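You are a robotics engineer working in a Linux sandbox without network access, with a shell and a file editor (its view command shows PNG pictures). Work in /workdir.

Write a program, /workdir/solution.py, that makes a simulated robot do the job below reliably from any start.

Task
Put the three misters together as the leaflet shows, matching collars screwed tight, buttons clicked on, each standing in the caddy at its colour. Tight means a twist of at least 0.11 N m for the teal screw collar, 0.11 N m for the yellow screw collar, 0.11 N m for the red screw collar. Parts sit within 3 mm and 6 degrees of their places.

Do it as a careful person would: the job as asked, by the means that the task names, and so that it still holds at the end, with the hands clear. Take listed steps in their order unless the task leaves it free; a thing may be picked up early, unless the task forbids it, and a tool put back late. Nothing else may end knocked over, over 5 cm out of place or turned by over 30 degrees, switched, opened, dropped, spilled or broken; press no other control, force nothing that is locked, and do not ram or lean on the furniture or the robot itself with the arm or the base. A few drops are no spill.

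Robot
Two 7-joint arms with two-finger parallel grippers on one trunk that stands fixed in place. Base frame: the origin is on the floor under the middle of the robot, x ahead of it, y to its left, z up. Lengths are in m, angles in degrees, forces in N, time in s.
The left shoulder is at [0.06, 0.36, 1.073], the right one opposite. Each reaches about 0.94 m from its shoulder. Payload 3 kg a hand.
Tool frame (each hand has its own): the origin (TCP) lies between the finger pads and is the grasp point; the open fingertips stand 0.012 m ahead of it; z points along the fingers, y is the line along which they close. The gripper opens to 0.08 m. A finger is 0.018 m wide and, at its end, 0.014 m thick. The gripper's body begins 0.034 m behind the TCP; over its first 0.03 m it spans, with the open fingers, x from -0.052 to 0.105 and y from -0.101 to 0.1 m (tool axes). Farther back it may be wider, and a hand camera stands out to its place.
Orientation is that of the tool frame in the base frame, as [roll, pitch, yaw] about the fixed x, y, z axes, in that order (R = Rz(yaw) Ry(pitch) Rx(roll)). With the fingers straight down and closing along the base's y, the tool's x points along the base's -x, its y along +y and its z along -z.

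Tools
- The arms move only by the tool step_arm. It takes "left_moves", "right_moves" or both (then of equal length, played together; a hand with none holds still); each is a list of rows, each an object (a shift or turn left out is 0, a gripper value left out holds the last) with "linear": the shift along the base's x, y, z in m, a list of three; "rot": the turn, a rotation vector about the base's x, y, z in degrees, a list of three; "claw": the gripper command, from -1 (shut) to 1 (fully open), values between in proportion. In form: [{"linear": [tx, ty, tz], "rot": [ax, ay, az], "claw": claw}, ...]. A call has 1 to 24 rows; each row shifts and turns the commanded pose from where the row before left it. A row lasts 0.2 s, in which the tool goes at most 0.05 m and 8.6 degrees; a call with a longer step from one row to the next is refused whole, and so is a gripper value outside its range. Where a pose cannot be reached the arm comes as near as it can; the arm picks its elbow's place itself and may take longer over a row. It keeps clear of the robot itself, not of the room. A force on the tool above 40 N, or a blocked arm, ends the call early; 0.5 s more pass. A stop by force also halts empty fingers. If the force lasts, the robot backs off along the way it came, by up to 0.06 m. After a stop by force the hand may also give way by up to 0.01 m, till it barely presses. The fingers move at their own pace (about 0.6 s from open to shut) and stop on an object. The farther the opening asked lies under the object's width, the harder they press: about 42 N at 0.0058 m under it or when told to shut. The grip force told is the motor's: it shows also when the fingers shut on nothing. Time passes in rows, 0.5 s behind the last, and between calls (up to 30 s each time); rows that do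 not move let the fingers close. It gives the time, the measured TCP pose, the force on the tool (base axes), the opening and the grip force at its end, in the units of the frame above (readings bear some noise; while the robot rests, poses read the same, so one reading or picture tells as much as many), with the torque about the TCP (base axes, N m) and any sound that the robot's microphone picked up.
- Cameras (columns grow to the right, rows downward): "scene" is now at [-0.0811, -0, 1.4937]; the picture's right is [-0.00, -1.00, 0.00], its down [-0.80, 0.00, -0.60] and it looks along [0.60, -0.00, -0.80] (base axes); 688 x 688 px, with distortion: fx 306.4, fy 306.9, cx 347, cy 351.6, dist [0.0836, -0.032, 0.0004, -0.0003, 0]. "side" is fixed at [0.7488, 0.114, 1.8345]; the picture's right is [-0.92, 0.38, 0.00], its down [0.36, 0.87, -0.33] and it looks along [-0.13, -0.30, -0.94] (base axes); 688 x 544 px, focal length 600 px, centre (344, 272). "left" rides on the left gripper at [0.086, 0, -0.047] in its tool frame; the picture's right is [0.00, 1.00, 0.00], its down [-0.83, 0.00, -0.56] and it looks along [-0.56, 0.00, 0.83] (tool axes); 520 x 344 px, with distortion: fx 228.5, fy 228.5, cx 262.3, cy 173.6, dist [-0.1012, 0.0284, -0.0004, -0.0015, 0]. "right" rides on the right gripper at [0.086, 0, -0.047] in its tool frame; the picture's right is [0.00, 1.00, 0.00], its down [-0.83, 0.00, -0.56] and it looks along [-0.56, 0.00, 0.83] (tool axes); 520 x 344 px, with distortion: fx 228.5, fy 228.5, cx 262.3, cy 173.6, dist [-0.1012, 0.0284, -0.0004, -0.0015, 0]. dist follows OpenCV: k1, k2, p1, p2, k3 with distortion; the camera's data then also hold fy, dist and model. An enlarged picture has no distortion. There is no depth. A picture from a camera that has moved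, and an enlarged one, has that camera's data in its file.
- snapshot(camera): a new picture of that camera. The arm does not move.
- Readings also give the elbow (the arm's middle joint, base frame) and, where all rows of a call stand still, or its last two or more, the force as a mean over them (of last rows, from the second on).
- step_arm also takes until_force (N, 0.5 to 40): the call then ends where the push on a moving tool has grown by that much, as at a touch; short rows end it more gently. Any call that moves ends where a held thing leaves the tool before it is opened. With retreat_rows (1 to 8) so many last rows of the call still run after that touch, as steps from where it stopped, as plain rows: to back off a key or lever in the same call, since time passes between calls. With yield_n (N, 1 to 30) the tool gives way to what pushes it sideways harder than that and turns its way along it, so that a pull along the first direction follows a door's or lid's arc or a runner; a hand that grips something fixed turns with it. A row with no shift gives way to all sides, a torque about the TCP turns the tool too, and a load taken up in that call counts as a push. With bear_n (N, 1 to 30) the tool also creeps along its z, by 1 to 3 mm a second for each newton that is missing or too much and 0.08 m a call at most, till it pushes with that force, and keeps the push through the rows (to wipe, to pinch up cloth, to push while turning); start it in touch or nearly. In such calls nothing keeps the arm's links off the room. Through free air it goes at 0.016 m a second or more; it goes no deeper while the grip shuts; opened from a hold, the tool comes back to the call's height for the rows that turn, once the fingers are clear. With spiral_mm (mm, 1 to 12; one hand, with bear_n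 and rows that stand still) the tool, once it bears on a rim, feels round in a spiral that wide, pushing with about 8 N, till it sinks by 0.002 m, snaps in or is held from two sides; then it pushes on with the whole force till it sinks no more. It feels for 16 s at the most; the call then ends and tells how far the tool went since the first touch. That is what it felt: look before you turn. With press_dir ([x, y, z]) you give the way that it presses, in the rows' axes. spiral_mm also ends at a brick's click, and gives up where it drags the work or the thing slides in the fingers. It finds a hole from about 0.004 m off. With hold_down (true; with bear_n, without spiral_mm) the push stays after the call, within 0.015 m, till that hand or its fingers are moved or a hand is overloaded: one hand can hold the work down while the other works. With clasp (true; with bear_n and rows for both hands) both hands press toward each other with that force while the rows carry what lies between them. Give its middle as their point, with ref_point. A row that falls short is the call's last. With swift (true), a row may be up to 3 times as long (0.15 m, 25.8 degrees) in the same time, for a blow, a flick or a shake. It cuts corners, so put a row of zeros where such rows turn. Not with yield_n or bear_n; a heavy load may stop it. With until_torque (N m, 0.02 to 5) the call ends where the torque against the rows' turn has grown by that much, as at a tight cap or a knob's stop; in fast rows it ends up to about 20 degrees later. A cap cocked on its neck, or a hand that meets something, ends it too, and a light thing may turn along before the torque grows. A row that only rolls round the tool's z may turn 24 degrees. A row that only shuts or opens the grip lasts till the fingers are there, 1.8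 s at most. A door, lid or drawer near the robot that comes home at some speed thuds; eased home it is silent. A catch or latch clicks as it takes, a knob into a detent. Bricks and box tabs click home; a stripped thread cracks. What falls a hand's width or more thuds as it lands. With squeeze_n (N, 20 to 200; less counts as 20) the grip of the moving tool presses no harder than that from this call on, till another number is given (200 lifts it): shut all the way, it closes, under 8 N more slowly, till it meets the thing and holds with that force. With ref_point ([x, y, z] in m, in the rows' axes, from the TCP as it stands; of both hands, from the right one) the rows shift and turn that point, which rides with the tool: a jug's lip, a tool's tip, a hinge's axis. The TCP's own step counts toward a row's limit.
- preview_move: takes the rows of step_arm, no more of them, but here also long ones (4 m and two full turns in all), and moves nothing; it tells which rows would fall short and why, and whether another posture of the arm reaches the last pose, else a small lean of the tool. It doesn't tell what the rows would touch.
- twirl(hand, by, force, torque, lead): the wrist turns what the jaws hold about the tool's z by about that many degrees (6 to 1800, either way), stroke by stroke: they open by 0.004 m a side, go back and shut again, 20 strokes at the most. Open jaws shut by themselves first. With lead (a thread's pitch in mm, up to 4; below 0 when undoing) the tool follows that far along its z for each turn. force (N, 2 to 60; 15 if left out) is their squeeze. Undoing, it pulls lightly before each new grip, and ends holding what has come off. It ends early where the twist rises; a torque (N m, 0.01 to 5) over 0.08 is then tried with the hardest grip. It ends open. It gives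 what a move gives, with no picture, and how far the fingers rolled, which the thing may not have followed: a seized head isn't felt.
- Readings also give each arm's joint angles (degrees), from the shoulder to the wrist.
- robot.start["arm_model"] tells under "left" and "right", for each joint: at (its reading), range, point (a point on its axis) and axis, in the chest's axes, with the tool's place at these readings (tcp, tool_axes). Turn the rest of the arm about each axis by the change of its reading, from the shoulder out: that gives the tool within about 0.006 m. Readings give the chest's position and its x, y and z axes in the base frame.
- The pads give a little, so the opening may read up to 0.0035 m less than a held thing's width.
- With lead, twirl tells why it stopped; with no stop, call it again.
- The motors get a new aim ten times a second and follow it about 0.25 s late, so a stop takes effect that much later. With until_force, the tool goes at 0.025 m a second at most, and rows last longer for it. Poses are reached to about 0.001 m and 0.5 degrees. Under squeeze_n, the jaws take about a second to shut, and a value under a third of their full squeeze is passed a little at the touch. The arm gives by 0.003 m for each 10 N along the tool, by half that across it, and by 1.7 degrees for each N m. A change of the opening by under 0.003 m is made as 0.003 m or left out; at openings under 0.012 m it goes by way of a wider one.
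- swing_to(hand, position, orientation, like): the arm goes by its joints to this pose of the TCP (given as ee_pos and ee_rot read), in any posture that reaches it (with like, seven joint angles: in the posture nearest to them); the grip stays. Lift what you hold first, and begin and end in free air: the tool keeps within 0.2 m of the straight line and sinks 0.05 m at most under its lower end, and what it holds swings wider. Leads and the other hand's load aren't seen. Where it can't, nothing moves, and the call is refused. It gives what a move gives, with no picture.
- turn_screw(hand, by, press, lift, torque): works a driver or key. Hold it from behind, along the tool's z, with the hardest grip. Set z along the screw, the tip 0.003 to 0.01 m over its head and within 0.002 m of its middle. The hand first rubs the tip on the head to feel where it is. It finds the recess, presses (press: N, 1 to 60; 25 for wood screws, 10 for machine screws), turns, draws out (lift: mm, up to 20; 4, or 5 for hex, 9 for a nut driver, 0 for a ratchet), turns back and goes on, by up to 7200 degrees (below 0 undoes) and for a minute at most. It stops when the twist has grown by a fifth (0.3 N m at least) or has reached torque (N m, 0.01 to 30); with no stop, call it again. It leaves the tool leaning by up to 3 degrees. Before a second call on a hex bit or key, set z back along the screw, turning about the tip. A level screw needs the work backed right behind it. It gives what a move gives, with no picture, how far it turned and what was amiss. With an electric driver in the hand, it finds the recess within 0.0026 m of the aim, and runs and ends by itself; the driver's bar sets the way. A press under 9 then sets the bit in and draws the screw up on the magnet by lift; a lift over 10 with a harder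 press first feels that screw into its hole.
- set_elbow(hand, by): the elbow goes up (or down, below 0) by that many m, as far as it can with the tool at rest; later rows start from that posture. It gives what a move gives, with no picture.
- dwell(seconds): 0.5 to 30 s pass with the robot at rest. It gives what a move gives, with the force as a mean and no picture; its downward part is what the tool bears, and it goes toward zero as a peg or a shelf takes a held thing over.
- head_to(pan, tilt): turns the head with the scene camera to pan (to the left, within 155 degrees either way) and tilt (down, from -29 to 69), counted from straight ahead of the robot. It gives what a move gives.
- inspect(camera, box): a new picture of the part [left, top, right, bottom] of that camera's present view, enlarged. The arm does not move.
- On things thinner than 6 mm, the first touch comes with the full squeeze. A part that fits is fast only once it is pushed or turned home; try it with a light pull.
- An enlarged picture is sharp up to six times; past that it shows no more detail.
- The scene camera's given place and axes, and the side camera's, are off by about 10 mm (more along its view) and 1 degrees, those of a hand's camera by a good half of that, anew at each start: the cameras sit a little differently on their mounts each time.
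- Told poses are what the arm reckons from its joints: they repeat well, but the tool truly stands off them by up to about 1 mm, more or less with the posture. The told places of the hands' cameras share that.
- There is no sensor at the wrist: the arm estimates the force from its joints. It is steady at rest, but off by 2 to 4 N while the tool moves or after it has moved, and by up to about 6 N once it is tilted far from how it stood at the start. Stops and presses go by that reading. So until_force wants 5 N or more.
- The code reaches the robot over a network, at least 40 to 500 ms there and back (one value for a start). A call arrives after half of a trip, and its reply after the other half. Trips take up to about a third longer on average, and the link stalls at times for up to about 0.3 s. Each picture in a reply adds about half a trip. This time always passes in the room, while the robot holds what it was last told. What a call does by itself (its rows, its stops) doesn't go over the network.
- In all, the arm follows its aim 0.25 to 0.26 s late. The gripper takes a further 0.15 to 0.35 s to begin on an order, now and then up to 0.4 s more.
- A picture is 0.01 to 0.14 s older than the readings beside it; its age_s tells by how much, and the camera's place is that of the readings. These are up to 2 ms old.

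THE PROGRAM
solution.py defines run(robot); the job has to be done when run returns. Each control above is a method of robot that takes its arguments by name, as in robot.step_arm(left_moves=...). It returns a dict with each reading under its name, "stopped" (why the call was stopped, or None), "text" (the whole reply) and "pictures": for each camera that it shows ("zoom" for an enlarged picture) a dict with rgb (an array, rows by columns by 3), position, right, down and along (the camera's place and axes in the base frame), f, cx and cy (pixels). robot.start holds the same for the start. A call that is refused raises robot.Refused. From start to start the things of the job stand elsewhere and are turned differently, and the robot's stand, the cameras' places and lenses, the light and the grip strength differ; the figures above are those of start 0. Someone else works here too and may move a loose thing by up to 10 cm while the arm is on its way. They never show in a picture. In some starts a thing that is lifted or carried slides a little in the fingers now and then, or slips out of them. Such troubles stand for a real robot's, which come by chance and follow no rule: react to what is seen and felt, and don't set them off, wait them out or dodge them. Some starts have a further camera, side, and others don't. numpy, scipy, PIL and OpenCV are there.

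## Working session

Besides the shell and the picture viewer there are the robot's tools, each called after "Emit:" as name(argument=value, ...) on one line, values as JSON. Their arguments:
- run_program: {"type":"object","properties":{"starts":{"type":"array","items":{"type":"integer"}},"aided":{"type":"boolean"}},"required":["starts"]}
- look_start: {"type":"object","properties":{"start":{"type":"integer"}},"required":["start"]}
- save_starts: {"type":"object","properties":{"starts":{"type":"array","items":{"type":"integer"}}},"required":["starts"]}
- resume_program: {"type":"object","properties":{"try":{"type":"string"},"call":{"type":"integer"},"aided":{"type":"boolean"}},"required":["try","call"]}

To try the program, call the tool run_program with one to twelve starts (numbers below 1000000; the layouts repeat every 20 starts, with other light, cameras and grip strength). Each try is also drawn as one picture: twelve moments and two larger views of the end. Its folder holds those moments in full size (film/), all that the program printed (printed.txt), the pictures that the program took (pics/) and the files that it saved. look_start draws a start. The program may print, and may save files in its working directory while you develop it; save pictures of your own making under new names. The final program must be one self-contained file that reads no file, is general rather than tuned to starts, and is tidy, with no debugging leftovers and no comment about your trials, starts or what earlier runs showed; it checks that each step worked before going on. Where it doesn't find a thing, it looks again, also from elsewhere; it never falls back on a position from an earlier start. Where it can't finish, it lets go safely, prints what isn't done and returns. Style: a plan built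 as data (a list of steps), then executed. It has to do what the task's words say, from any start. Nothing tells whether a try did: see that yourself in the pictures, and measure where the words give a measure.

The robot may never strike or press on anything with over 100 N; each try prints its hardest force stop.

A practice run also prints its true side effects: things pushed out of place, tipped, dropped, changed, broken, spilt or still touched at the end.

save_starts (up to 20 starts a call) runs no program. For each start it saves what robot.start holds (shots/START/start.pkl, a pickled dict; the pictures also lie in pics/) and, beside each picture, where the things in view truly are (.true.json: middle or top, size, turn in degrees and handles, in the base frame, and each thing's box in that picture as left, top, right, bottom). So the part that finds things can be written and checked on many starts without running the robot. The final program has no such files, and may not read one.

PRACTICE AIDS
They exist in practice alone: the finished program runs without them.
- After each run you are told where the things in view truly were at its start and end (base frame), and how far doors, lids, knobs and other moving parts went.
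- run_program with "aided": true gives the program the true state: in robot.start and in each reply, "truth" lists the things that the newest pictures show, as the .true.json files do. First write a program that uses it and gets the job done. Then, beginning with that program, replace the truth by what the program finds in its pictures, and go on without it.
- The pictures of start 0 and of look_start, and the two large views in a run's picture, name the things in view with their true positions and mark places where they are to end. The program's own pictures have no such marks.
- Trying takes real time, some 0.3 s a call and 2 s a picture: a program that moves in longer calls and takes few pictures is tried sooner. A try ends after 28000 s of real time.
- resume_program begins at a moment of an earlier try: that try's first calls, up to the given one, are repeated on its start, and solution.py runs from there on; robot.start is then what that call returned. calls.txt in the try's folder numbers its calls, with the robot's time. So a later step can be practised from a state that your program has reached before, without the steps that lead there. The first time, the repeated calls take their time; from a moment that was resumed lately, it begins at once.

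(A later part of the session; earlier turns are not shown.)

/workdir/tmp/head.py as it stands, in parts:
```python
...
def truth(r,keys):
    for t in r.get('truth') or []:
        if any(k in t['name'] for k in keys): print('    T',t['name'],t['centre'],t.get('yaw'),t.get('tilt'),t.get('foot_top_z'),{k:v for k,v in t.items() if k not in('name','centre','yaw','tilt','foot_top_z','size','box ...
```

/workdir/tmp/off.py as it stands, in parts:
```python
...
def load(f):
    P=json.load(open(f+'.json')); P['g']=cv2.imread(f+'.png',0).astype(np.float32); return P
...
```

Emit:
run_program(starts=[10,11,12,13,14,15,16,17,18,19], aided=true)

```text
start 10: the program ran to its end; ended at 58 s after 45 calls; force stops 0; side effects: none; picture: runs/017_start10/film.png
truly, at the start (base frame, m): wooden caddy middle [0.618, 0.019, 0.816], turned 125.0 degrees; teal mister bottle middle [0.53, -0.071, 0.849], turned 139.0 degrees; spray pump middle [0.421, 0.109, 0.867], turned -48.0 degrees; yellow mister bottle middle [0.56, -0.134, 0.849], turned -170.0 degrees; spray pump middle [0.454, 0.139, 0.867], turned -48.0 degrees; red mister bottle middle [0.359, 0.044, 0.849], turned -23.0 degrees; spray pump middle [0.487, 0.17, 0.867], turned -48.0 degrees; teal screw collar middle [0.777, -0.125, 0.808], turned 128.0 degrees; spray button middle [0.457, -0.109, 0.807], turned -19.0 degrees; yellow screw collar middle [0.637, -0.249, 0.808], turned 151.0 degrees; spray button middle [0.656, -0.137, 0.807], turned 124.0 degrees; red screw collar middle [0.617, -0.175, 0.808], turned -31.0 degrees; spray button middle [0.578, -0.2, 0.807], turned 77.0 degrees; pail's wire loop middle [0.61, 0.316, 0.898], turned to -0.0 degrees (shut 0.0, open 85.0); drying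 stand middle [0.454, 0.139, 0.85], turned 42.0 degrees; wide wash brush middle [0.637, 0.431, 0.901], turned -55.0 degrees
truly, at the end (base frame, m): wooden caddy middle [0.618, 0.019, 0.816], turned 125.0 degrees; teal mister bottle middle [0.53, -0.071, 0.849], turned 139.0 degrees; spray pump middle [0.421, 0.109, 0.867], turned -48.0 degrees; yellow mister bottle middle [0.56, -0.134, 0.849], turned -170.0 degrees; spray pump middle [0.454, 0.139, 0.867], turned -48.0 degrees; red mister bottle middle [0.359, 0.044, 0.849], turned -23.0 degrees; spray pump middle [0.487, 0.17, 0.867], turned -48.0 degrees; teal screw collar middle [0.777, -0.125, 0.808], turned 128.0 degrees; spray button middle [0.457, -0.109, 0.807], turned -19.0 degrees; yellow screw collar middle [0.637, -0.249, 0.808], turned 151.0 degrees; spray button middle [0.656, -0.137, 0.807], turned 124.0 degrees; red screw collar middle [0.617, -0.175, 0.808], turned -31.0 degrees; spray button middle [0.578, -0.2, 0.807], turned 77.0 degrees; pail's wire loop middle [0.61, 0.316, 0.898], turned to -0.0 degrees (shut 0.0, open 85.0); wide wash brush middle [0.637, 0.431, 0.901], turned -55.0 degrees; black flat brush middle [0.656, 0.445, 0.902], turned -48.0 degrees
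truly, parts that move: pail's wire loop turns from 0 (shut) to 85 (open) degrees: -0 at the start, -0 to -0 on the way, -0 at the end
 t 57.8 [0.4008, 0.4193, 1.1996] [-179.9, 0.2, 179.8] F [0.5, 0.6, -2.7] T [-0.04, 0.06, -0.05] o 0.08 0.1 None

start 11: the program ran to its end; ended at 61 s after 45 calls; force stops 0; side effects: none; picture: runs/017_start11/film.png
truly, at the start (base frame, m): wooden caddy middle [0.657, 0.098, 0.816], turned -54.0 degrees; teal mister bottle middle [0.73, -0.065, 0.849], turned 179.0 degrees; spray pump middle [0.481, 0.141, 0.867], turned -47.0 degrees; yellow mister bottle middle [0.533, 0.088, 0.849], turned 125.0 degrees; spray pump middle [0.514, 0.172, 0.867], turned -47.0 degrees; red mister bottle middle [0.648, -0.13, 0.849], turned -133.0 degrees; spray pump middle [0.547, 0.203, 0.867], turned -47.0 degrees; teal screw collar middle [0.774, -0.015, 0.808], turned 79.0 degrees; spray button middle [0.64, -0.061, 0.807], turned 98.0 degrees; yellow screw collar middle [0.748, -0.147, 0.808], turned 34.0 degrees; spray button middle [0.619, 0.021, 0.807], turned -89.0 degrees; red screw collar middle [0.827, -0.12, 0.808], turned -27.0 degrees; spray button middle [0.555, -0.025, 0.807], turned -131.0 degrees; drying stand middle [0.514, 0.172, 0.85], turned 43.0 degrees; pail's wire loop middle [0.68, 0.387, 0.898], turned to -0.0 degrees (shut 0.0, open 85.0); wide wash brush middle [0.708, 0.502, 0.901], turned -55.0 degrees
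truly, at the end (base frame, m): wooden caddy middle [0.657, 0.098, 0.816], turned -54.0 degrees; teal mister bottle middle [0.73, -0.065, 0.849], turned 179.0 degrees; spray pump middle [0.481, 0.141, 0.867], turned -47.0 degrees; yellow mister bottle middle [0.533, 0.088, 0.849], turned 125.0 degrees; spray pump middle [0.514, 0.172, 0.867], turned -47.0 degrees; red mister bottle middle [0.648, -0.13, 0.849], turned -133.0 degrees; spray pump middle [0.547, 0.203, 0.867], turned -47.0 degrees; teal screw collar middle [0.774, -0.015, 0.808], turned 79.0 degrees; spray button middle [0.64, -0.061, 0.807], turned 98.0 degrees; yellow screw collar middle [0.748, -0.147, 0.808], turned 34.0 degrees; spray button middle [0.619, 0.021, 0.807], turned -89.0 degrees; red screw collar middle [0.827, -0.12, 0.808], turned -27.0 degrees; spray button middle [0.555, -0.025, 0.807], turned -131.0 degrees; pail's wire loop middle [0.68, 0.387, 0.898], turned to -0.0 degrees (shut 0.0, open 85.0)
truly, parts that move: pail's wire loop turns from 0 (shut) to 85 (open) degrees: -0 at the start, -0 to -0 on the way, -0 at the end
 t 61.1 [0.4005, 0.42, 1.2005] [179.7, -0.3, 179.7] F [2.3, 1.7, 0.7] T [-0.18, 0.13, 0.02] o 0.08 0.1 None

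start 12: the program ran to its end; ended at 65 s after 45 calls; force stops 0; side effects: none; picture: runs/017_start12/film.png
truly, at the start (base frame, m): wooden caddy middle [0.527, -0.078, 0.816], turned -59.0 degrees; teal mister bottle middle [0.493, -0.219, 0.849], turned -37.0 degrees; spray pump middle [0.385, -0.004, 0.867], turned -45.0 degrees; yellow mister bottle middle [0.67, -0.177, 0.849], turned 38.0 degrees; spray pump middle [0.417, 0.028, 0.867], turned -45.0 degrees; red mister bottle middle [0.541, -0.284, 0.849], turned -176.0 degrees; spray pump middle [0.449, 0.06, 0.867], turned -45.0 degrees; teal screw collar middle [0.649, -0.245, 0.808], turned -118.0 degrees; spray button middle [0.422, -0.203, 0.807], turned -65.0 degrees; yellow screw collar middle [0.629, -0.343, 0.808], turned 45.0 degrees; spray button middle [0.462, -0.154, 0.807], turned 42.0 degrees; red screw collar middle [0.711, -0.228, 0.808], turned 38.0 degrees; spray button middle [0.465, -0.261, 0.807], turned 106.0 degrees; pail's wire loop middle [0.574, 0.21, 0.898], turned to -0.0 degrees (shut 0.0, open 85.0); nozzle cap middle [0.836, 0.359, 1.005], turned 135.0 degrees; wide wash brush middle [0.602, 0.325, 0.901], turned -55.0 degrees
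truly, at the end (base frame, m): wooden caddy middle [0.527, -0.078, 0.816], turned -59.0 degrees; teal mister bottle middle [0.493, -0.219, 0.849], turned -37.0 degrees; spray pump middle [0.385, -0.004, 0.867], turned -45.0 degrees; yellow mister bottle middle [0.67, -0.177, 0.849], turned 38.0 degrees; spray pump middle [0.417, 0.028, 0.867], turned -45.0 degrees; red mister bottle middle [0.541, -0.284, 0.849], turned -176.0 degrees; spray pump middle [0.449, 0.06, 0.867], turned -45.0 degrees; teal screw collar middle [0.649, -0.245, 0.808], turned -118.0 degrees; spray button middle [0.422, -0.203, 0.807], turned -65.0 degrees; yellow screw collar middle [0.629, -0.343, 0.808], turned 45.0 degrees; spray button middle [0.462, -0.154, 0.807], turned 42.0 degrees; red screw collar middle [0.711, -0.228, 0.808], turned 38.0 degrees; spray button middle [0.465, -0.261, 0.807], turned 106.0 degrees; black flat brush middle [0.62, 0.339, 0.902], turned -48.0 degrees; wide wash brush middle [0.602, 0.325, 0.901], turned -55.0 degrees; pail's wire loop middle [0.574, 0.21, 0.898], turned to -0.0 degrees (shut 0.0, open 85.0)
truly, parts that move: pail's wire loop turns from 0 (shut) to 85 (open) degrees: -0 at the start, -0 to -0 on the way, -0 at the end
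 t 64.6 [0.3998, 0.4207, 1.1997] [-179.9, -0.1, 179.8] F [0.6, -0.9, -0.8] T [0.18, 0.05, 0.04] o 0.08 0.0 None

start 13: the program ran to its end; ended at 55 s after 45 calls; force stops 0; side effects: none; picture: runs/017_start13/film.png
truly, at the start (base frame, m): wooden caddy middle [0.541, 0.008, 0.816], turned -62.0 degrees; teal mister bottle middle [0.622, -0.126, 0.849], turned -1.0 degrees; spray pump middle [0.421, 0.103, 0.867], turned -45.0 degrees; yellow mister bottle middle [0.708, -0.07, 0.849], turned -41.0 degrees; spray pump middle [0.453, 0.134, 0.867], turned -45.0 degrees; red mister bottle middle [0.687, -0.312, 0.849], turned 78.0 degrees; spray pump middle [0.484, 0.166, 0.867], turned -45.0 degrees; teal screw collar middle [0.74, -0.122, 0.808], turned -21.0 degrees; spray button middle [0.373, 0.011, 0.807], turned -48.0 degrees; yellow screw collar middle [0.602, -0.213, 0.808], turned -21.0 degrees; spray button middle [0.458, -0.049, 0.807], turned -161.0 degrees; red screw collar middle [0.717, -0.186, 0.808], turned -51.0 degrees; spray button middle [0.522, -0.146, 0.807], turned 99.0 degrees; pail's wire loop middle [0.61, 0.316, 0.898], turned to -0.0 degrees (shut 0.0, open 85.0); wide wash brush middle [0.637, 0.431, 0.901], turned -55.0 degrees; water pail middle [0.673, 0.388, 0.856], turned 135.0 degrees
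truly, at the end (base frame, m): wooden caddy middle [0.541, 0.008, 0.816], turned -62.0 degrees; teal mister bottle middle [0.622, -0.126, 0.849], turned -1.0 degrees; spray pump middle [0.421, 0.103, 0.867], turned -45.0 degrees; yellow mister bottle middle [0.708, -0.07, 0.849], turned -41.0 degrees; spray pump middle [0.453, 0.134, 0.867], turned -45.0 degrees; red mister bottle middle [0.687, -0.312, 0.849], turned 78.0 degrees; spray pump middle [0.484, 0.166, 0.867], turned -45.0 degrees; teal screw collar middle [0.74, -0.122, 0.808], turned -21.0 degrees; spray button middle [0.373, 0.011, 0.807], turned -48.0 degrees; yellow screw collar middle [0.602, -0.213, 0.808], turned -21.0 degrees; spray button middle [0.458, -0.049, 0.807], turned -161.0 degrees; red screw collar middle [0.717, -0.186, 0.808], turned -51.0 degrees; spray button middle [0.522, -0.146, 0.807], turned 99.0 degrees; pail's wire loop middle [0.61, 0.316, 0.898], turned to -0.0 degrees (shut 0.0, open 85.0); wide wash brush middle [0.637, 0.431, 0.901], turned -55.0 degrees; black flat brush middle [0.656, 0.445, 0.902], turned -48.0 degrees
truly, parts that move: pail's wire loop turns from 0 (shut) to 85 (open) degrees: -0 at the start, -0 to -0 on the way, -0 at the end
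 t 54.9 [0.3995, 0.4197, 1.1986] [179.8, 0.1, 179.8] F [0.4, 0.5, -0.1] T [-0.02, -0.05, -0.19] o 0.0801 0.1 None

start 14: the program ran to its end; ended at 64 s after 45 calls; force stops 0; side effects: none; picture: runs/017_start14/film.png
truly, at the start (base frame, m): wooden caddy middle [0.678, 0.104, 0.816], turned 71.0 degrees; teal mister bottle middle [0.502, 0.077, 0.849], turned -51.0 degrees; spray pump middle [0.435, 0.192, 0.867], turned -62.0 degrees; yellow mister bottle middle [0.766, 0.025, 0.849], turned 124.0 degrees; spray pump middle [0.475, 0.212, 0.867], turned -62.0 degrees; red mister bottle middle [0.548, -0.039, 0.849], turned 85.0 degrees; spray pump middle [0.515, 0.233, 0.867], turned -62.0 degrees; teal screw collar middle [0.838, -0.022, 0.808], turned -93.0 degrees; spray button middle [0.483, 0.019, 0.807], turned -132.0 degrees; yellow screw collar middle [0.605, -0.069, 0.808], turned 139.0 degrees; spray button middle [0.547, 0.135, 0.807], turned -23.0 degrees; red screw collar middle [0.664, -0.092, 0.808], turned -60.0 degrees; spray button middle [0.729, -0.067, 0.807], turned -163.0 degrees; pail's wire loop middle [0.645, 0.422, 0.898], turned to -0.0 degrees (shut 0.0, open 85.0); wide wash brush middle [0.672, 0.538, 0.901], turned -55.0 degrees; drying stand middle [0.475, 0.212, 0.85], turned 28.0 degrees
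truly, at the end (base frame, m): wooden caddy middle [0.678, 0.104, 0.816], turned 71.0 degrees; teal mister bottle middle [0.502, 0.077, 0.849], turned -51.0 degrees; spray pump middle [0.435, 0.192, 0.867], turned -62.0 degrees; yellow mister bottle middle [0.766, 0.025, 0.849], turned 124.0 degrees; spray pump middle [0.475, 0.212, 0.867], turned -62.0 degrees; red mister bottle middle [0.548, -0.039, 0.849], turned 85.0 degrees; spray pump middle [0.515, 0.233, 0.867], turned -62.0 degrees; teal screw collar middle [0.838, -0.022, 0.808], turned -93.0 degrees; spray button middle [0.483, 0.019, 0.807], turned -132.0 degrees; yellow screw collar middle [0.605, -0.069, 0.808], turned 139.0 degrees; spray button middle [0.547, 0.135, 0.807], turned -23.0 degrees; red screw collar middle [0.664, -0.092, 0.808], turned -60.0 degrees; spray button middle [0.729, -0.067, 0.807], turned -163.0 degrees; pail's wire loop middle [0.645, 0.422, 0.898], turned to -0.0 degrees (shut 0.0, open 85.0); drying stand middle [0.475, 0.212, 0.85], turned 28.0 degrees; wide wash brush middle [0.672, 0.538, 0.901], turned -55.0 degrees
truly, parts that move: pail's wire loop turns from 0 (shut) to 85 (open) degrees: -0 at the start, -0 to -0 on the way, -0 at the end
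 t 64.2 [0.4001, 0.42, 1.1997] [-179.9, -0.2, 179.7] F [-2.0, -0.6, 0.3] T [-0.05, -0.28, 0.06] o 0.0799 0.0 None

start 15: the program ran to its end; ended at 65 s after 45 calls; force stops 0; side effects: none; picture: runs/017_start15/film.png
truly, at the start (base frame, m): wooden caddy middle [0.685, 0.011, 0.816], turned -40.0 degrees; teal mister bottle middle [0.631, -0.104, 0.849], turned -94.0 degrees; spray pump middle [0.517, 0.097, 0.867], turned -31.0 degrees; yellow mister bottle middle [0.537, 0.006, 0.849], turned 142.0 degrees; spray pump middle [0.54, 0.135, 0.867], turned -31.0 degrees; red mister bottle middle [0.433, 0.039, 0.849], turned 114.0 degrees; spray pump middle [0.564, 0.174, 0.867], turned -31.0 degrees; teal screw collar middle [0.82, -0.089, 0.808], turned -40.0 degrees; spray button middle [0.486, -0.015, 0.807], turned 68.0 degrees; yellow screw collar middle [0.654, -0.206, 0.808], turned 50.0 degrees; spray button middle [0.553, -0.053, 0.807], turned 110.0 degrees; red screw collar middle [0.771, -0.244, 0.808], turned -57.0 degrees; spray button middle [0.673, -0.146, 0.807], turned -177.0 degrees; pail's wire loop middle [0.68, 0.316, 0.898], turned to -0.0 degrees (shut 0.0, open 85.0); drying stand middle [0.54, 0.135, 0.85], turned 59.0 degrees; wide wash brush middle [0.708, 0.431, 0.901], turned -55.0 degrees
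truly, at the end (base frame, m): wooden caddy middle [0.685, 0.011, 0.816], turned -40.0 degrees; teal mister bottle middle [0.631, -0.104, 0.849], turned -94.0 degrees; spray pump middle [0.517, 0.097, 0.867], turned -31.0 degrees; yellow mister bottle middle [0.537, 0.006, 0.849], turned 142.0 degrees; spray pump middle [0.54, 0.135, 0.867], turned -31.0 degrees; red mister bottle middle [0.433, 0.039, 0.849], turned 114.0 degrees; spray pump middle [0.564, 0.174, 0.867], turned -31.0 degrees; teal screw collar middle [0.82, -0.089, 0.808], turned -40.0 degrees; spray button middle [0.486, -0.015, 0.807], turned 68.0 degrees; yellow screw collar middle [0.654, -0.206, 0.808], turned 50.0 degrees; spray button middle [0.553, -0.053, 0.807], turned 110.0 degrees; red screw collar middle [0.771, -0.244, 0.808], turned -57.0 degrees; spray button middle [0.673, -0.146, 0.807], turned -177.0 degrees; pail's wire loop middle [0.68, 0.316, 0.898], turned to -0.0 degrees (shut 0.0, open 85.0); wide wash brush middle [0.708, 0.431, 0.901], turned -55.0 degrees; black flat brush middle [0.726, 0.445, 0.902], turned -48.0 degrees
truly, parts that move: pail's wire loop turns from 0 (shut) to 85 (open) degrees: -0 at the start, -0 to -0 on the way, -0 at the end
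 t 65.2 [0.4002, 0.42, 1.1998] [-179.7, -0.2, 179.9] F [-1.8, 1.6, -0.5] T [-0.19, -0.19, 0.06] o 0.0802 0.0 None

start 16: the program ran to its end; ended at 56 s after 45 calls; force stops 0; side effects: none; picture: runs/017_start16/film.png
truly, at the start (base frame, m): wooden caddy middle [0.531, -0.078, 0.816], turned -44.0 degrees; teal mister bottle middle [0.483, -0.213, 0.849], turned 63.0 degrees; spray pump middle [0.383, -0.013, 0.867], turned -43.0 degrees; yellow mister bottle middle [0.655, -0.162, 0.849], turned -98.0 degrees; spray pump middle [0.413, 0.02, 0.867], turned -43.0 degrees; red mister bottle middle [0.521, -0.266, 0.849], turned 144.0 degrees; spray pump middle [0.444, 0.053, 0.867], turned -43.0 degrees; teal screw collar middle [0.727, -0.211, 0.808], turned -30.0 degrees; spray button middle [0.366, -0.128, 0.807], turned -145.0 degrees; yellow screw collar middle [0.62, -0.267, 0.808], turned -76.0 degrees; spray button middle [0.49, -0.145, 0.807], turned 143.0 degrees; red screw collar middle [0.708, -0.301, 0.808], turned -42.0 degrees; spray button middle [0.59, -0.223, 0.807], turned -8.0 degrees; pail's wire loop middle [0.574, 0.21, 0.898], turned to -0.0 degrees (shut 0.0, open 85.0); nozzle cap middle [0.836, 0.359, 1.005], turned 135.0 degrees; wide wash brush middle [0.602, 0.325, 0.901], turned -55.0 degrees
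truly, at the end (base frame, m): wooden caddy middle [0.531, -0.078, 0.816], turned -44.0 degrees; teal mister bottle middle [0.483, -0.213, 0.849], turned 63.0 degrees; spray pump middle [0.383, -0.013, 0.867], turned -43.0 degrees; yellow mister bottle middle [0.655, -0.162, 0.849], turned -98.0 degrees; spray pump middle [0.413, 0.02, 0.867], turned -43.0 degrees; red mister bottle middle [0.521, -0.266, 0.849], turned 144.0 degrees; spray pump middle [0.444, 0.053, 0.867], turned -43.0 degrees; teal screw collar middle [0.727, -0.211, 0.808], turned -30.0 degrees; spray button middle [0.366, -0.128, 0.807], turned -145.0 degrees; yellow screw collar middle [0.62, -0.267, 0.808], turned -76.0 degrees; spray button middle [0.49, -0.145, 0.807], turned 143.0 degrees; red screw collar middle [0.708, -0.301, 0.808], turned -42.0 degrees; spray button middle [0.59, -0.223, 0.807], turned -8.0 degrees; black flat brush middle [0.62, 0.339, 0.902], turned -48.0 degrees; wide wash brush middle [0.602, 0.325, 0.901], turned -55.0 degrees; pail's wire loop middle [0.574, 0.21, 0.898], turned to -0.0 degrees (shut 0.0, open 85.0)
truly, parts that move: pail's wire loop turns from 0 (shut) to 85 (open) degrees: -0 at the start, -0 to -0 on the way, -0 at the end
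 t 56.4 [0.3999, 0.4195, 1.1999] [-179.9, 0.1, -180.0] F [1.5, -0.9, -0.8] T [0.06, 0.07, 0.04] o 0.0801 0.0 None

start 17: the program ran to its end; ended at 68 s after 45 calls; force stops 0; side effects: none; picture: runs/017_start17/film.png
truly, at the start (base frame, m): wooden caddy middle [0.615, -0.007, 0.816], turned -34.0 degrees; teal mister bottle middle [0.53, -0.119, 0.849], turned -55.0 degrees; spray pump middle [0.451, 0.046, 0.867], turned -45.0 degrees; yellow mister bottle middle [0.763, -0.117, 0.849], turned 4.0 degrees; spray pump middle [0.483, 0.078, 0.867], turned -45.0 degrees; red mister bottle middle [0.675, -0.32, 0.849], turned -86.0 degrees; spray pump middle [0.515, 0.11, 0.867], turned -45.0 degrees; teal screw collar middle [0.808, -0.182, 0.808], turned -39.0 degrees; spray button middle [0.496, -0.023, 0.807], turned -30.0 degrees; yellow screw collar middle [0.77, -0.229, 0.808], turned 134.0 degrees; spray button middle [0.586, -0.172, 0.807], turned 88.0 degrees; red screw collar middle [0.678, -0.194, 0.808], turned -86.0 degrees; spray button middle [0.607, -0.132, 0.807], turned 16.0 degrees; pail's wire loop middle [0.645, 0.281, 0.898], turned to -0.0 degrees (shut 0.0, open 85.0); wide wash brush middle [0.672, 0.396, 0.901], turned -55.0 degrees; black flat brush middle [0.691, 0.41, 0.902], turned -48.0 degrees
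truly, at the end (base frame, m): wooden caddy middle [0.615, -0.007, 0.816], turned -34.0 degrees; teal mister bottle middle [0.53, -0.119, 0.849], turned -55.0 degrees; spray pump middle [0.451, 0.046, 0.867], turned -45.0 degrees; yellow mister bottle middle [0.763, -0.117, 0.849], turned 4.0 degrees; spray pump middle [0.483, 0.078, 0.867], turned -45.0 degrees; red mister bottle middle [0.675, -0.32, 0.849], turned -86.0 degrees; spray pump middle [0.515, 0.11, 0.867], turned -45.0 degrees; teal screw collar middle [0.808, -0.182, 0.808], turned -39.0 degrees; spray button middle [0.496, -0.023, 0.807], turned -30.0 degrees; yellow screw collar middle [0.77, -0.229, 0.808], turned 134.0 degrees; spray button middle [0.586, -0.172, 0.807], turned 88.0 degrees; red screw collar middle [0.678, -0.194, 0.808], turned -86.0 degrees; spray button middle [0.607, -0.132, 0.807], turned 16.0 degrees; pail's wire loop middle [0.645, 0.281, 0.898], turned to -0.0 degrees (shut 0.0, open 85.0); black flat brush middle [0.691, 0.41, 0.902], turned -48.0 degrees; wide wash brush middle [0.672, 0.396, 0.901], turned -55.0 degrees
truly, parts that move: pail's wire loop turns from 0 (shut) to 85 (open) degrees: -0 at the start, -0 to -0 on the way, -0 at the end
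 t 68.1 [0.4, 0.4197, 1.1986] [179.9, -0.3, -180.0] F [2.7, 0.4, -1.4] T [0.1, 0.33, -0.12] o 0.08 0.1 None

start 18: the program ran to its end; ended at 55 s after 45 calls; force stops 0; side effects: none; picture: runs/017_start18/film.png
truly, at the start (base frame, m): wooden caddy middle [0.55, 0.02, 0.816], turned -44.0 degrees; teal mister bottle middle [0.604, -0.249, 0.849], turned -129.0 degrees; spray pump middle [0.421, 0.103, 0.867], turned -45.0 degrees; yellow mister bottle middle [0.731, -0.072, 0.849], turned 58.0 degrees; spray pump middle [0.453, 0.134, 0.867], turned -45.0 degrees; red mister bottle middle [0.66, 0.025, 0.849], turned -35.0 degrees; spray pump middle [0.484, 0.166, 0.867], turned -45.0 degrees; teal screw collar middle [0.786, -0.109, 0.808], turned 0.0 degrees; spray button middle [0.396, -0.046, 0.807], turned 126.0 degrees; yellow screw collar middle [0.705, -0.143, 0.808], turned 134.0 degrees; spray button middle [0.68, -0.039, 0.807], turned -169.0 degrees; red screw collar middle [0.679, -0.2, 0.808], turned 61.0 degrees; spray button middle [0.447, -0.084, 0.807], turned 31.0 degrees; pail's wire loop middle [0.61, 0.316, 0.898], turned to -0.0 degrees (shut 0.0, open 85.0); drying stand middle [0.453, 0.134, 0.85], turned 45.0 degrees; wide wash brush middle [0.637, 0.431, 0.901], turned -55.0 degrees
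truly, at the end (base frame, m): wooden caddy middle [0.55, 0.02, 0.816], turned -44.0 degrees; teal mister bottle middle [0.604, -0.249, 0.849], turned -129.0 degrees; spray pump middle [0.421, 0.103, 0.867], turned -45.0 degrees; yellow mister bottle middle [0.731, -0.072, 0.849], turned 58.0 degrees; spray pump middle [0.453, 0.134, 0.867], turned -45.0 degrees; red mister bottle middle [0.66, 0.025, 0.849], turned -35.0 degrees; spray pump middle [0.484, 0.166, 0.867], turned -45.0 degrees; teal screw collar middle [0.786, -0.109, 0.808], turned 0.0 degrees; spray button middle [0.396, -0.046, 0.807], turned 126.0 degrees; yellow screw collar middle [0.705, -0.143, 0.808], turned 134.0 degrees; spray button middle [0.68, -0.039, 0.807], turned -169.0 degrees; red screw collar middle [0.679, -0.2, 0.808], turned 61.0 degrees; spray button middle [0.447, -0.084, 0.807], turned 31.0 degrees; pail's wire loop middle [0.61, 0.316, 0.898], turned to -0.0 degrees (shut 0.0, open 85.0); wide wash brush middle [0.637, 0.431, 0.901], turned -55.0 degrees; black flat brush middle [0.656, 0.445, 0.902], turned -48.0 degrees
truly, parts that move: pail's wire loop turns from 0 (shut) to 85 (open) degrees: -0 at the start, -0 to -0 on the way, -0 at the end
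 t 54.5 [0.3999, 0.4202, 1.2001] [-179.8, 0.1, 179.8] F [1.0, -2.1, 1.1] T [0.22, 0.07, 0.02] o 0.0799 0.0 None

start 19: the program ran to its end; ended at 56 s after 45 calls; force stops 0; side effects: none; picture: runs/017_start19/film.png
truly, at the start (base frame, m): wooden caddy middle [0.62, 0.081, 0.816], turned -56.0 degrees; teal mister bottle middle [0.713, -0.086, 0.849], turned 120.0 degrees; spray pump middle [0.457, 0.136, 0.867], turned -44.0 degrees; yellow mister bottle middle [0.766, -0.032, 0.849], turned -10.0 degrees; spray pump middle [0.488, 0.168, 0.867], turned -44.0 degrees; red mister bottle middle [0.637, -0.112, 0.849], turned -60.0 degrees; spray pump middle [0.519, 0.201, 0.867], turned -44.0 degrees; teal screw collar middle [0.813, -0.104, 0.808], turned -163.0 degrees; spray button middle [0.45, 0.034, 0.807], turned -153.0 degrees; yellow screw collar middle [0.676, -0.187, 0.808], turned 15.0 degrees; spray button middle [0.582, 0.001, 0.807], turned 80.0 degrees; red screw collar middle [0.751, -0.166, 0.808], turned -120.0 degrees; spray button middle [0.56, -0.077, 0.807], turned -57.0 degrees; drying stand middle [0.488, 0.168, 0.85], turned 46.0 degrees; pail's wire loop middle [0.645, 0.352, 0.898], turned to -0.0 degrees (shut 0.0, open 85.0); wide wash brush middle [0.672, 0.467, 0.901], turned -55.0 degrees
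truly, at the end (base frame, m): wooden caddy middle [0.62, 0.081, 0.816], turned -56.0 degrees; teal mister bottle middle [0.713, -0.086, 0.849], turned 120.0 degrees; spray pump middle [0.457, 0.136, 0.867], turned -44.0 degrees; yellow mister bottle middle [0.766, -0.032, 0.849], turned -10.0 degrees; spray pump middle [0.488, 0.168, 0.867], turned -44.0 degrees; red mister bottle middle [0.637, -0.112, 0.849], turned -60.0 degrees; spray pump middle [0.519, 0.201, 0.867], turned -44.0 degrees; teal screw collar middle [0.813, -0.104, 0.808], turned -163.0 degrees; spray button middle [0.45, 0.034, 0.807], turned -153.0 degrees; yellow screw collar middle [0.676, -0.187, 0.808], turned 15.0 degrees; spray button middle [0.582, 0.001, 0.807], turned 80.0 degrees; red screw collar middle [0.751, -0.166, 0.808], turned -120.0 degrees; spray button middle [0.56, -0.077, 0.807], turned -57.0 degrees; pail's wire loop middle [0.645, 0.352, 0.898], turned to -0.0 degrees (shut 0.0, open 85.0); wide wash brush middle [0.672, 0.467, 0.901], turned -55.0 degrees; black flat brush middle [0.691, 0.481, 0.902], turned -48.0 degrees
truly, parts that move: pail's wire loop turns from 0 (shut) to 85 (open) degrees: -0 at the start, -0 to -0 on the way, -0 at the end
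 t 56.2 [0.4009, 0.42, 1.1997] [-180.0, 0.2, 179.8] F [-0.3, 1.6, -0.8] T [-0.4, -0.26, 0.15] o 0.0801 0.1 None
```

```bash
cd /workdir; python - <<'E'
import pickle,glob,numpy as np,cv2
ims=[]
for s in range(20):
    d=glob.glob(f'runs/01[67]_start{s}')[0]
    T=pickle.load(open(d+'/truth.pkl','rb'))
    print(s,[(t['name'],t['centre'],t.get('size'),t.get('yaw')) for t in T if 'leaf' in t['name'] or 'card' in t['name']], sorted({t['name'] for t in T if not any(k in t['name'] for k in ['pump','mister b','collar','button','caddy','stand','brush','pail'])}))
    L=pickle.load(open(d+'/log.pkl','rb'))
    im=L[4]['rgb'][::-1,::-1,::-1]; im=cv2.resize(im,None,fx=.75,fy=.75,interpolation=cv2.INTER_AREA); cv2.putText(im,str(s),(4,16),0,.6,(255,0,255)); ims.append(im)
cv2.imwrite('tmp/a.png',np.vstack([np.hstack(ims[i:i+4]) for i in range(0,20,4)]))
E
```

```text
0 [('mister leaflet', [0.934, -0.308, 0.933], [0.42, 0.193, 0.265], -45.0)] ['mister leaflet']
1 [('mister leaflet', [0.939, -0.263, 0.933], [0.42, 0.193, 0.265], -43.0)] ['mister leaflet']
2 [] []
3 [] []
4 [] []
5 [('mister leaflet', [0.953, -0.341, 0.933], [0.42, 0.193, 0.265], -40.0)] ['mister leaflet']
6 [] ['palette plate']
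7 [] ['palette plate']
8 [] []
9 [] ['palette plate']
10 [] ['palette plate']
11 [] []
12 [] ['nozzle cap']
13 [] ['palette plate']
14 [('mister leaflet', [0.954, -0.285, 0.933], [0.42, 0.193, 0.265], -47.0)] ['mister leaflet']
15 [] []
16 [] ['nozzle cap']
17 [] []
18 [('mister leaflet', [0.909, -0.358, 0.933], [0.42, 0.193, 0.265], -44.0)] ['mister leaflet', 'palette plate']
19 [] []
```

View /workdir/tmp/a.png

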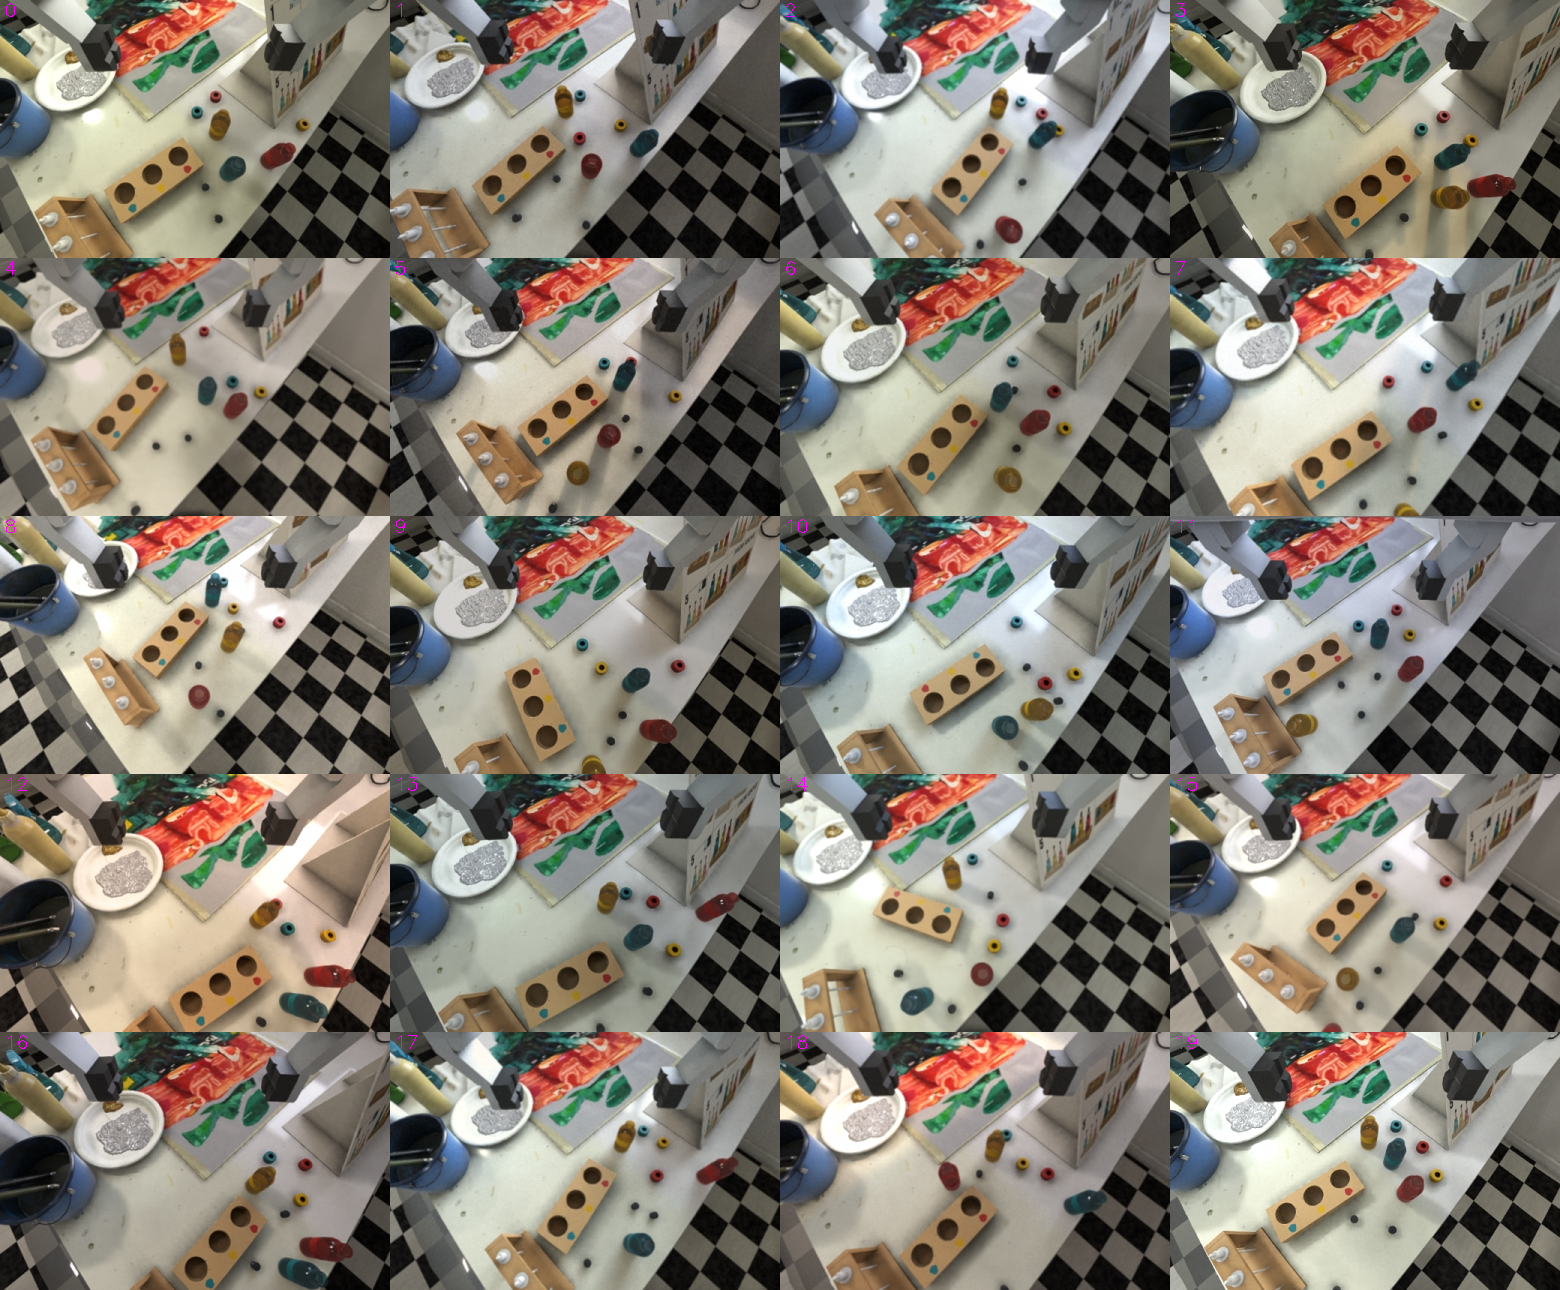

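```bash
mkdir -p /workdir/src; cd /workdir; cat > src/a_base.py <<'E'
"""Assemble three misters in their caddy: bottles, pumps, screw collars, buttons.

The two hand cameras survey the table and are calibrated on the caddy. The job is a
list of steps. Each step looks at its part and at the place where it goes, chooses an
arm and a way to hold the hand that clears everything else, and checks the result by
sight, by the height of the touch, by the twist or by the click.
"""
import itertools
from dataclasses import dataclass

import cv2
import numpy as np
from scipy import ndimage
from scipy.optimize import least_squares
from scipy.spatial import cKDTree
from scipy.spatial.transform import Rotation

MM = 0.001
UP = np.array([0.0, 0.0, 1.0])
COLOURS = ("teal", "yellow", "red")

# The workplace and the kit, in metres.
TABLE = 0.800
AREA = ((0.22, 1.06), (-0.50, 0.42))
CADDY_SIZE = (0.196, 0.076, 0.032)
CADDY_FLOOR = TABLE + 0.008
HOLE_RADIUS, HOLE_PITCH, HOLE_BACK, DAB_FRONT = 0.0212, 0.066, 0.0077, 0.032
STAND_SIZE = (0.152, 0.064, 0.100)
PUMP_PITCH = 0.045
LEAFLET_SIZE = (0.420, 0.193, 0.265)


class Trouble(Exception):
    """A step did not go as it should."""


def unit(v):
    return v / np.maximum(np.linalg.norm(v, axis=-1, keepdims=True), 1e-12)


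def turn(vector):
    """The rotation matrix of a rotation vector in degrees."""
    return Rotation.from_rotvec(np.array(vector, float), degrees=True).as_matrix()


def turn_between(start, end):
    return Rotation.from_matrix(end @ start.T).as_rotvec(degrees=True)


def wrap(angle):
    return (angle + 180.0) % 360.0 - 180.0


def bearing(v):
    return np.degrees(np.arctan2(v[1], v[0]))


def level(angle):
    """The level unit vector with this bearing."""
    return np.array([np.cos(np.radians(angle)), np.sin(np.radians(angle)), 0.0])


def at_height(point, z):
    return np.array([point[0], point[1], z])


def apart(a, b):
    """The level distance between two points."""
    return float(np.hypot(a[0] - b[0], a[1] - b[1]))


def attitude(heading, lean=(0.0, 0.0)):
    """Fingers down, camera looking along heading; lean moves the wrist that way (degrees)."""
    return turn([-lean[1], lean[0], 0]) @ turn([0, 0, heading]) @ np.diag([-1.0, 1.0, -1.0])
E
cat > src/b_view.py <<'E'


# ---------------------------------------------------------------------------- pictures

class Camera:
    """A hand camera: its place on the tool, the correction of that place, and its white."""

    def __init__(self, picture, tcp, axes):
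        self.place = axes.T @ (np.array(picture["position"]) - tcp)
        told = axes.T @ np.array([picture[k] for k in ("right", "down", "along")]).T
        self.axes = Rotation.from_matrix(told).as_matrix()
        self.correction = np.zeros(6)
        self.white = np.full(3, 180.0)

    def mount(self, correction=None):
        correction = self.correction if correction is None else correction
        return self.place + correction[:3], turn(correction[3:]) @ self.axes


class View:
    """A picture together with the pose of the hand that took it."""

    def __init__(self, picture, camera, tcp, axes, opening):
        self.rgb = np.ascontiguousarray(picture["rgb"])
        self.camera, self.tcp, self.axes, self.opening = camera, tcp, axes, opening
        self.focal = np.array([picture["f"], picture.get("fy", picture["f"])], float)
        self.centre = np.array([picture["cx"], picture["cy"]], float) - 0.5
        dist = picture.get("dist")
        self.dist = np.zeros(5) if dist is None else np.array(dist, float)
        self.smooth = cv2.GaussianBlur(self.rgb.astype(np.float32), (0, 0), 0.8)
        self.open = np.ones(self.rgb.shape[:2], np.float32)
        for side in (-1, 1):
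            corners = [(x, side * (opening / 2 + y), z)
                       for z, half, outer in ((0.0125, 0.009, 0.015), (-0.03, 0.011, 0.032))
                       for x in (-half, half) for y in (0, outer)]
            self.cover(tcp + np.array(corners) @ axes.T)

    def pose(self, correction=None):
        place, axes = self.camera.mount(correction)
        return self.tcp + self.axes @ place, self.axes @ axes

    @property
    def eye(self):
        return self.pose()[0]

    def project(self, points, correction=None):
        eye, axes = self.pose(correction)
        local = (points - eye) @ axes
        depth = np.maximum(local[..., 2], 1e-4)
        x, y = local[..., 0] / depth, local[..., 1] / depth
        k1, k2, p1, p2, _ = self.dist
        r2 = np.minimum(x * x + y * y, 4.0)
        gain = 1 + k1 * r2 + k2 * r2 * r2
        bent = np.stack([x * gain + 2 * p1 * x * y + p2 * (r2 + 2 * x * x),
                         y * gain + p1 * (r2 + 2 * y * y) + 2 * p2 * x * y], -1)
        return np.clip(self.centre + self.focal * bent, -2e4, 2e4)

    def rays(self, pixels):
        flat = (pixels - self.centre) / self.focal
        flat = cv2.undistortPointsIter(flat[:, None], np.eye(3), self.dist, None, None,
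                                       (cv2.TERM_CRITERIA_COUNT, 20, 0))[:, 0]
        return unit(np.c_[flat, np.ones(len(flat))] @ self.pose()[1].T)

    def scale(self, point):
        """Pixels per metre at that point."""
        eye, axes = self.pose()
        return self.focal[0] / max((point - eye) @ axes[:, 2], 0.02)

    def cover(self, points):
        """Mark what lies behind the convex hull of these points as hidden."""
        hull = cv2.convexHull(np.round(self.project(points)).astype(np.int32))
        cv2.fillConvexPoly(self.open, hull, 0.0)
        cv2.polylines(self.open, [hull], True, 0.0, 7)

    def classes(self):
        """For each kind of surface, how much each pixel looks like it (0 to 1)."""
        rgb = self.smooth / self.camera.white.astype(np.float32)
        hue, saturation, value = cv2.split(cv2.cvtColor(rgb, cv2.COLOR_RGB2HSV))
        return {name: (ramp(np.abs(wrap(hue - middle)), *width) * band(saturation, *sat)
                       * band(value, *val)).astype(np.float32)
                for name, (middle, width, sat, val) in SURFACES.items()}


# Hue with its spread, and the soft limits of saturation and of brightness against the table.
SURFACES = {
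    "teal": (185, (50, 35), (0.15, 0.3, 2, 3), (0.05, 0.1, 2, 3)),
    "yellow": (43, (16, 10), (0.55, 0.68, 2, 3), (0.15, 0.25, 2, 3)),
    "red": (357, (24, 15), (0.3, 0.45, 2, 3), (0.1, 0.2, 2, 3)),
    "wood": (30, (22, 14), (0.2, 0.3, 0.62, 0.72), (0.4, 0.6, 2, 3)),
    "dark": (0, (400, 200), (-2, -1, 0.35, 0.5), (-2, -1, 0.42, 0.58)),
    "pale": (0, (400, 200), (-2, -1, 0.2, 0.3), (0.42, 0.58, 9, 10)),
}


def ramp(value, zero, one):
    return np.clip((value - zero) / (one - zero), 0, 1)


def band(value, low_zero, low_one, high_one, high_zero):
    return ramp(value, low_zero, low_one) * ramp(value, high_zero, high_one)


def sample(image, pixels):
    pixels = np.asarray(pixels, np.float32)
    grid = pixels if pixels.ndim == 3 else pixels[None]
    values = cv2.remap(image, grid[..., 0], grid[..., 1], cv2.INTER_LINEAR)
    return values if pixels.ndim == 3 else values[0]
E
cat > tmp/off2.py <<'E'
import pickle,glob,sys,os,numpy as np,cv2,time
np.set_printoptions(precision=2,suppress=True,linewidth=200)
def source(parts=None):
    return ''.join(open(f).read() for f in sorted(glob.glob('/workdir/src/*.py')) if parts is None or os.path.basename(f)[0] in parts)
def load(run,S):
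    L=pickle.load(open(run+'/log.pkl','rb')); cams={}; out=[]
    for P in L:
        h=P['cam']; p,R=P['left'] if h=='left' else P['right_']
        if h not in cams: cams[h]=S['Camera'](P,p,R)
        v=S['View'](P,cams[h],p,R,P['open'][h=='right']); v.tag=P['tag']; v.hand=h; out.append(v)
    return cams,out
def survey(s,S):
    d=glob.glob(f'/workdir/runs/01[67]_start{s}')[0]
    T={}
    for t in pickle.load(open(d+'/truth.pkl','rb')): T.setdefault(t['name'],[]).append(t)
    return *load(d,S),T
E
cat > tmp/t1.py <<'E'
import sys; sys.path.insert(0,'tmp')
from off2 import *
exec(source('ab'))
import collections
D=collections.defaultdict(list)
for s in range(20):
    cams,V,T=survey(s,globals())
    g=np.stack(np.meshgrid(np.arange(.4,.8,.01),np.arange(-.2,.2,.01),[TABLE]),-1)[:,:,0]
    for h,c in cams.items():
        px=np.vstack([sample(v.smooth,v.project(g))[sample(v.open,v.project(g))>.9] for v in V if v.hand==h])
        px=px[(px.max(1)-px.min(1))<.3*px.max(1)]; px=px[px.mean(1)>.6*np.percentile(px.mean(1),80)]
        c.white=np.median(px,0)
    print(s,[c.white for c in cams.values()],cams['right'].place*1e3)
    def add(k,pts):
        for v in V:
            uv=v.project(np.array(pts)); ok=sample(v.open,uv)>.9
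            if ok.any(): D[k]+=list(cv2.cvtColor((sample(v.smooth,uv)/v.camera.white).astype('f4')[None],cv2.COLOR_RGB2HSV)[0][ok])
    c=T['wooden caddy'][0]; u=level(c['yaw']); w=level(c['yaw']+90); o=at_height(c['centre'],.832)
    add('wood',[o+u*a-w*.012 for a in (-.033,.033)]); add('hole',[o+u*a+w*.008 for a in (-.066,0,.066)])
    for col in COLOURS: add(col+'b',[at_height(T[col+' mister bottle'][0]['centre'],z) for z in (.83,.85,.87)])
for k,a in D.items():
    a=np.array(a); 
    if 'red' in k: a[:,0]=wrap(a[:,0])
    print(k); print(np.percentile(a,[3,10,25,50,75,90,97],axis=0).T)
E
python tmp/t1.py
```

```text
0 [array([185.6 , 182.95, 157.06], dtype=float32), array([153.17, 149.28, 128.17], dtype=float32)] [ 84.76  -0.1  -47.54]
1 [array([174.35, 172.29, 163.17], dtype=float32), array([178.45, 181.18, 175.69], dtype=float32)] [ 85.06  -0.57 -47.48]
2 [array([183.24, 187.14, 181.12], dtype=float32), array([191.57, 199.04, 197.6 ], dtype=float32)] [ 86.36  -1.19 -47.46]
3 [array([172.55, 169.17, 143.53], dtype=float32), array([171.44, 176.95, 162.02], dtype=float32)] [ 84.64   0.29 -47.63]
4 [array([188.23, 180.22, 159.77], dtype=float32), array([170.5 , 175.72, 160.49], dtype=float32)] [ 85.61   1.05 -47.55]
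5 [array([173.52, 163.4 , 145.62], dtype=float32), array([220.23, 205.88, 181.99], dtype=float32)] [ 86.26   0.66 -47.58]
6 [array([158.42, 157.92, 140.53], dtype=float32), array([153.36, 163.  , 148.23], dtype=float32)] [ 85.83  -1.   -47.08]
7 [array([205.22, 206.18, 196.  ], dtype=float32), array([197.06, 195.65, 186.54], dtype=float32)] [ 84.97   0.27 -47.5 ]
8 [array([192.52, 185.94, 164.74], dtype=float32), array([163.79, 161.33, 142.32], dtype=float32)] [ 86.02   0.91 -47.21]
9 [array([163.32, 160.15, 146.98], dtype=float32), array([187.83, 190.14, 177.49], dtype=float32)] [ 84.83  -0.36 -47.69]
10 [array([183.95, 189.36, 181.01], dtype=float32), array([159.18, 159.7 , 152.4 ], dtype=float32)] [ 86.92  -0.45 -47.36]
11 [array([173.58, 174.59, 174.02], dtype=float32), array([157.22, 156.31, 151.53], dtype=float32)] [ 84.61  -0.71 -47.63]
12 [array([212.92, 191.97, 163.94], dtype=float32), array([198.55, 193.75, 172.57], dtype=float32)] [ 86.82  -0.67 -47.71]
13 [array([161.57, 165.39, 154.89], dtype=float32), array([164.68, 164.62, 147.94], dtype=float32)] [ 86.65   0.43 -47.27]
14 [array([190.49, 190.92, 177.66], dtype=float32), array([165.59, 162.69, 148.14], dtype=float32)] [ 84.84  -0.77 -47.55]
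15 [array([182.08, 175.5 , 160.38], dtype=float32), array([157.86, 155.92, 145.79], dtype=float32)] [ 84.7   -0.35 -47.89]
16 [array([178.77, 173.8 , 160.67], dtype=float32), array([181.53, 173.29, 156.77], dtype=float32)] [ 84.76  -0.34 -47.61]
17 [array([178.66, 180.34, 167.25], dtype=float32), array([175.45, 183.23, 178.21], dtype=float32)] [ 86.42   0.55 -47.51]
18 [array([172.47, 165.76, 154.63], dtype=float32), array([179.19, 172.71, 159.13], dtype=float32)] [ 86.52  -1.02 -47.22]
19 [array([218.97, 220.48, 202.74], dtype=float32), array([161.32, 168.56, 159.3 ], dtype=float32)] [ 87.09   0.08 -47.26]
wood
[[29.43 30.51 31.28 32.01 32.7  33.34 33.75]
 [ 0.3   0.32  0.34  0.36  0.38  0.39  0.41]
 [ 0.87  0.92  0.96  1.01  1.05  1.1   1.14]]
hole
[[26.79 27.93 28.74 29.7  30.56 31.51 32.48]
 [ 0.4   0.43  0.46  0.5   0.54  0.59  0.68]
 [ 0.18  0.23  0.28  0.32  0.36  0.4   0.43]]
tealb
[[186.04 189.29 195.31 198.86 201.69 203.87 207.53]
 [  0.22   0.29   0.35   0.42   0.51   0.6    0.68]
 [  0.24   0.29   0.32   0.35   0.4    0.48   0.57]]
yellowb
[[28.8  31.21 32.87 34.39 37.4  41.54 43.49]
 [ 0.33  0.45  0.55  0.65  0.72  0.8   0.85]
 [ 0.36  0.41  0.49  0.57  0.64  0.7   0.81]]
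redb
[[-10.56  -3.63  -1.65  -0.44   0.74   1.9    3.12]
 [  0.29   0.39   0.47   0.56   0.63   0.69   0.73]
 [  0.31   0.37   0.44   0.49   0.55   0.61   0.67]]
```

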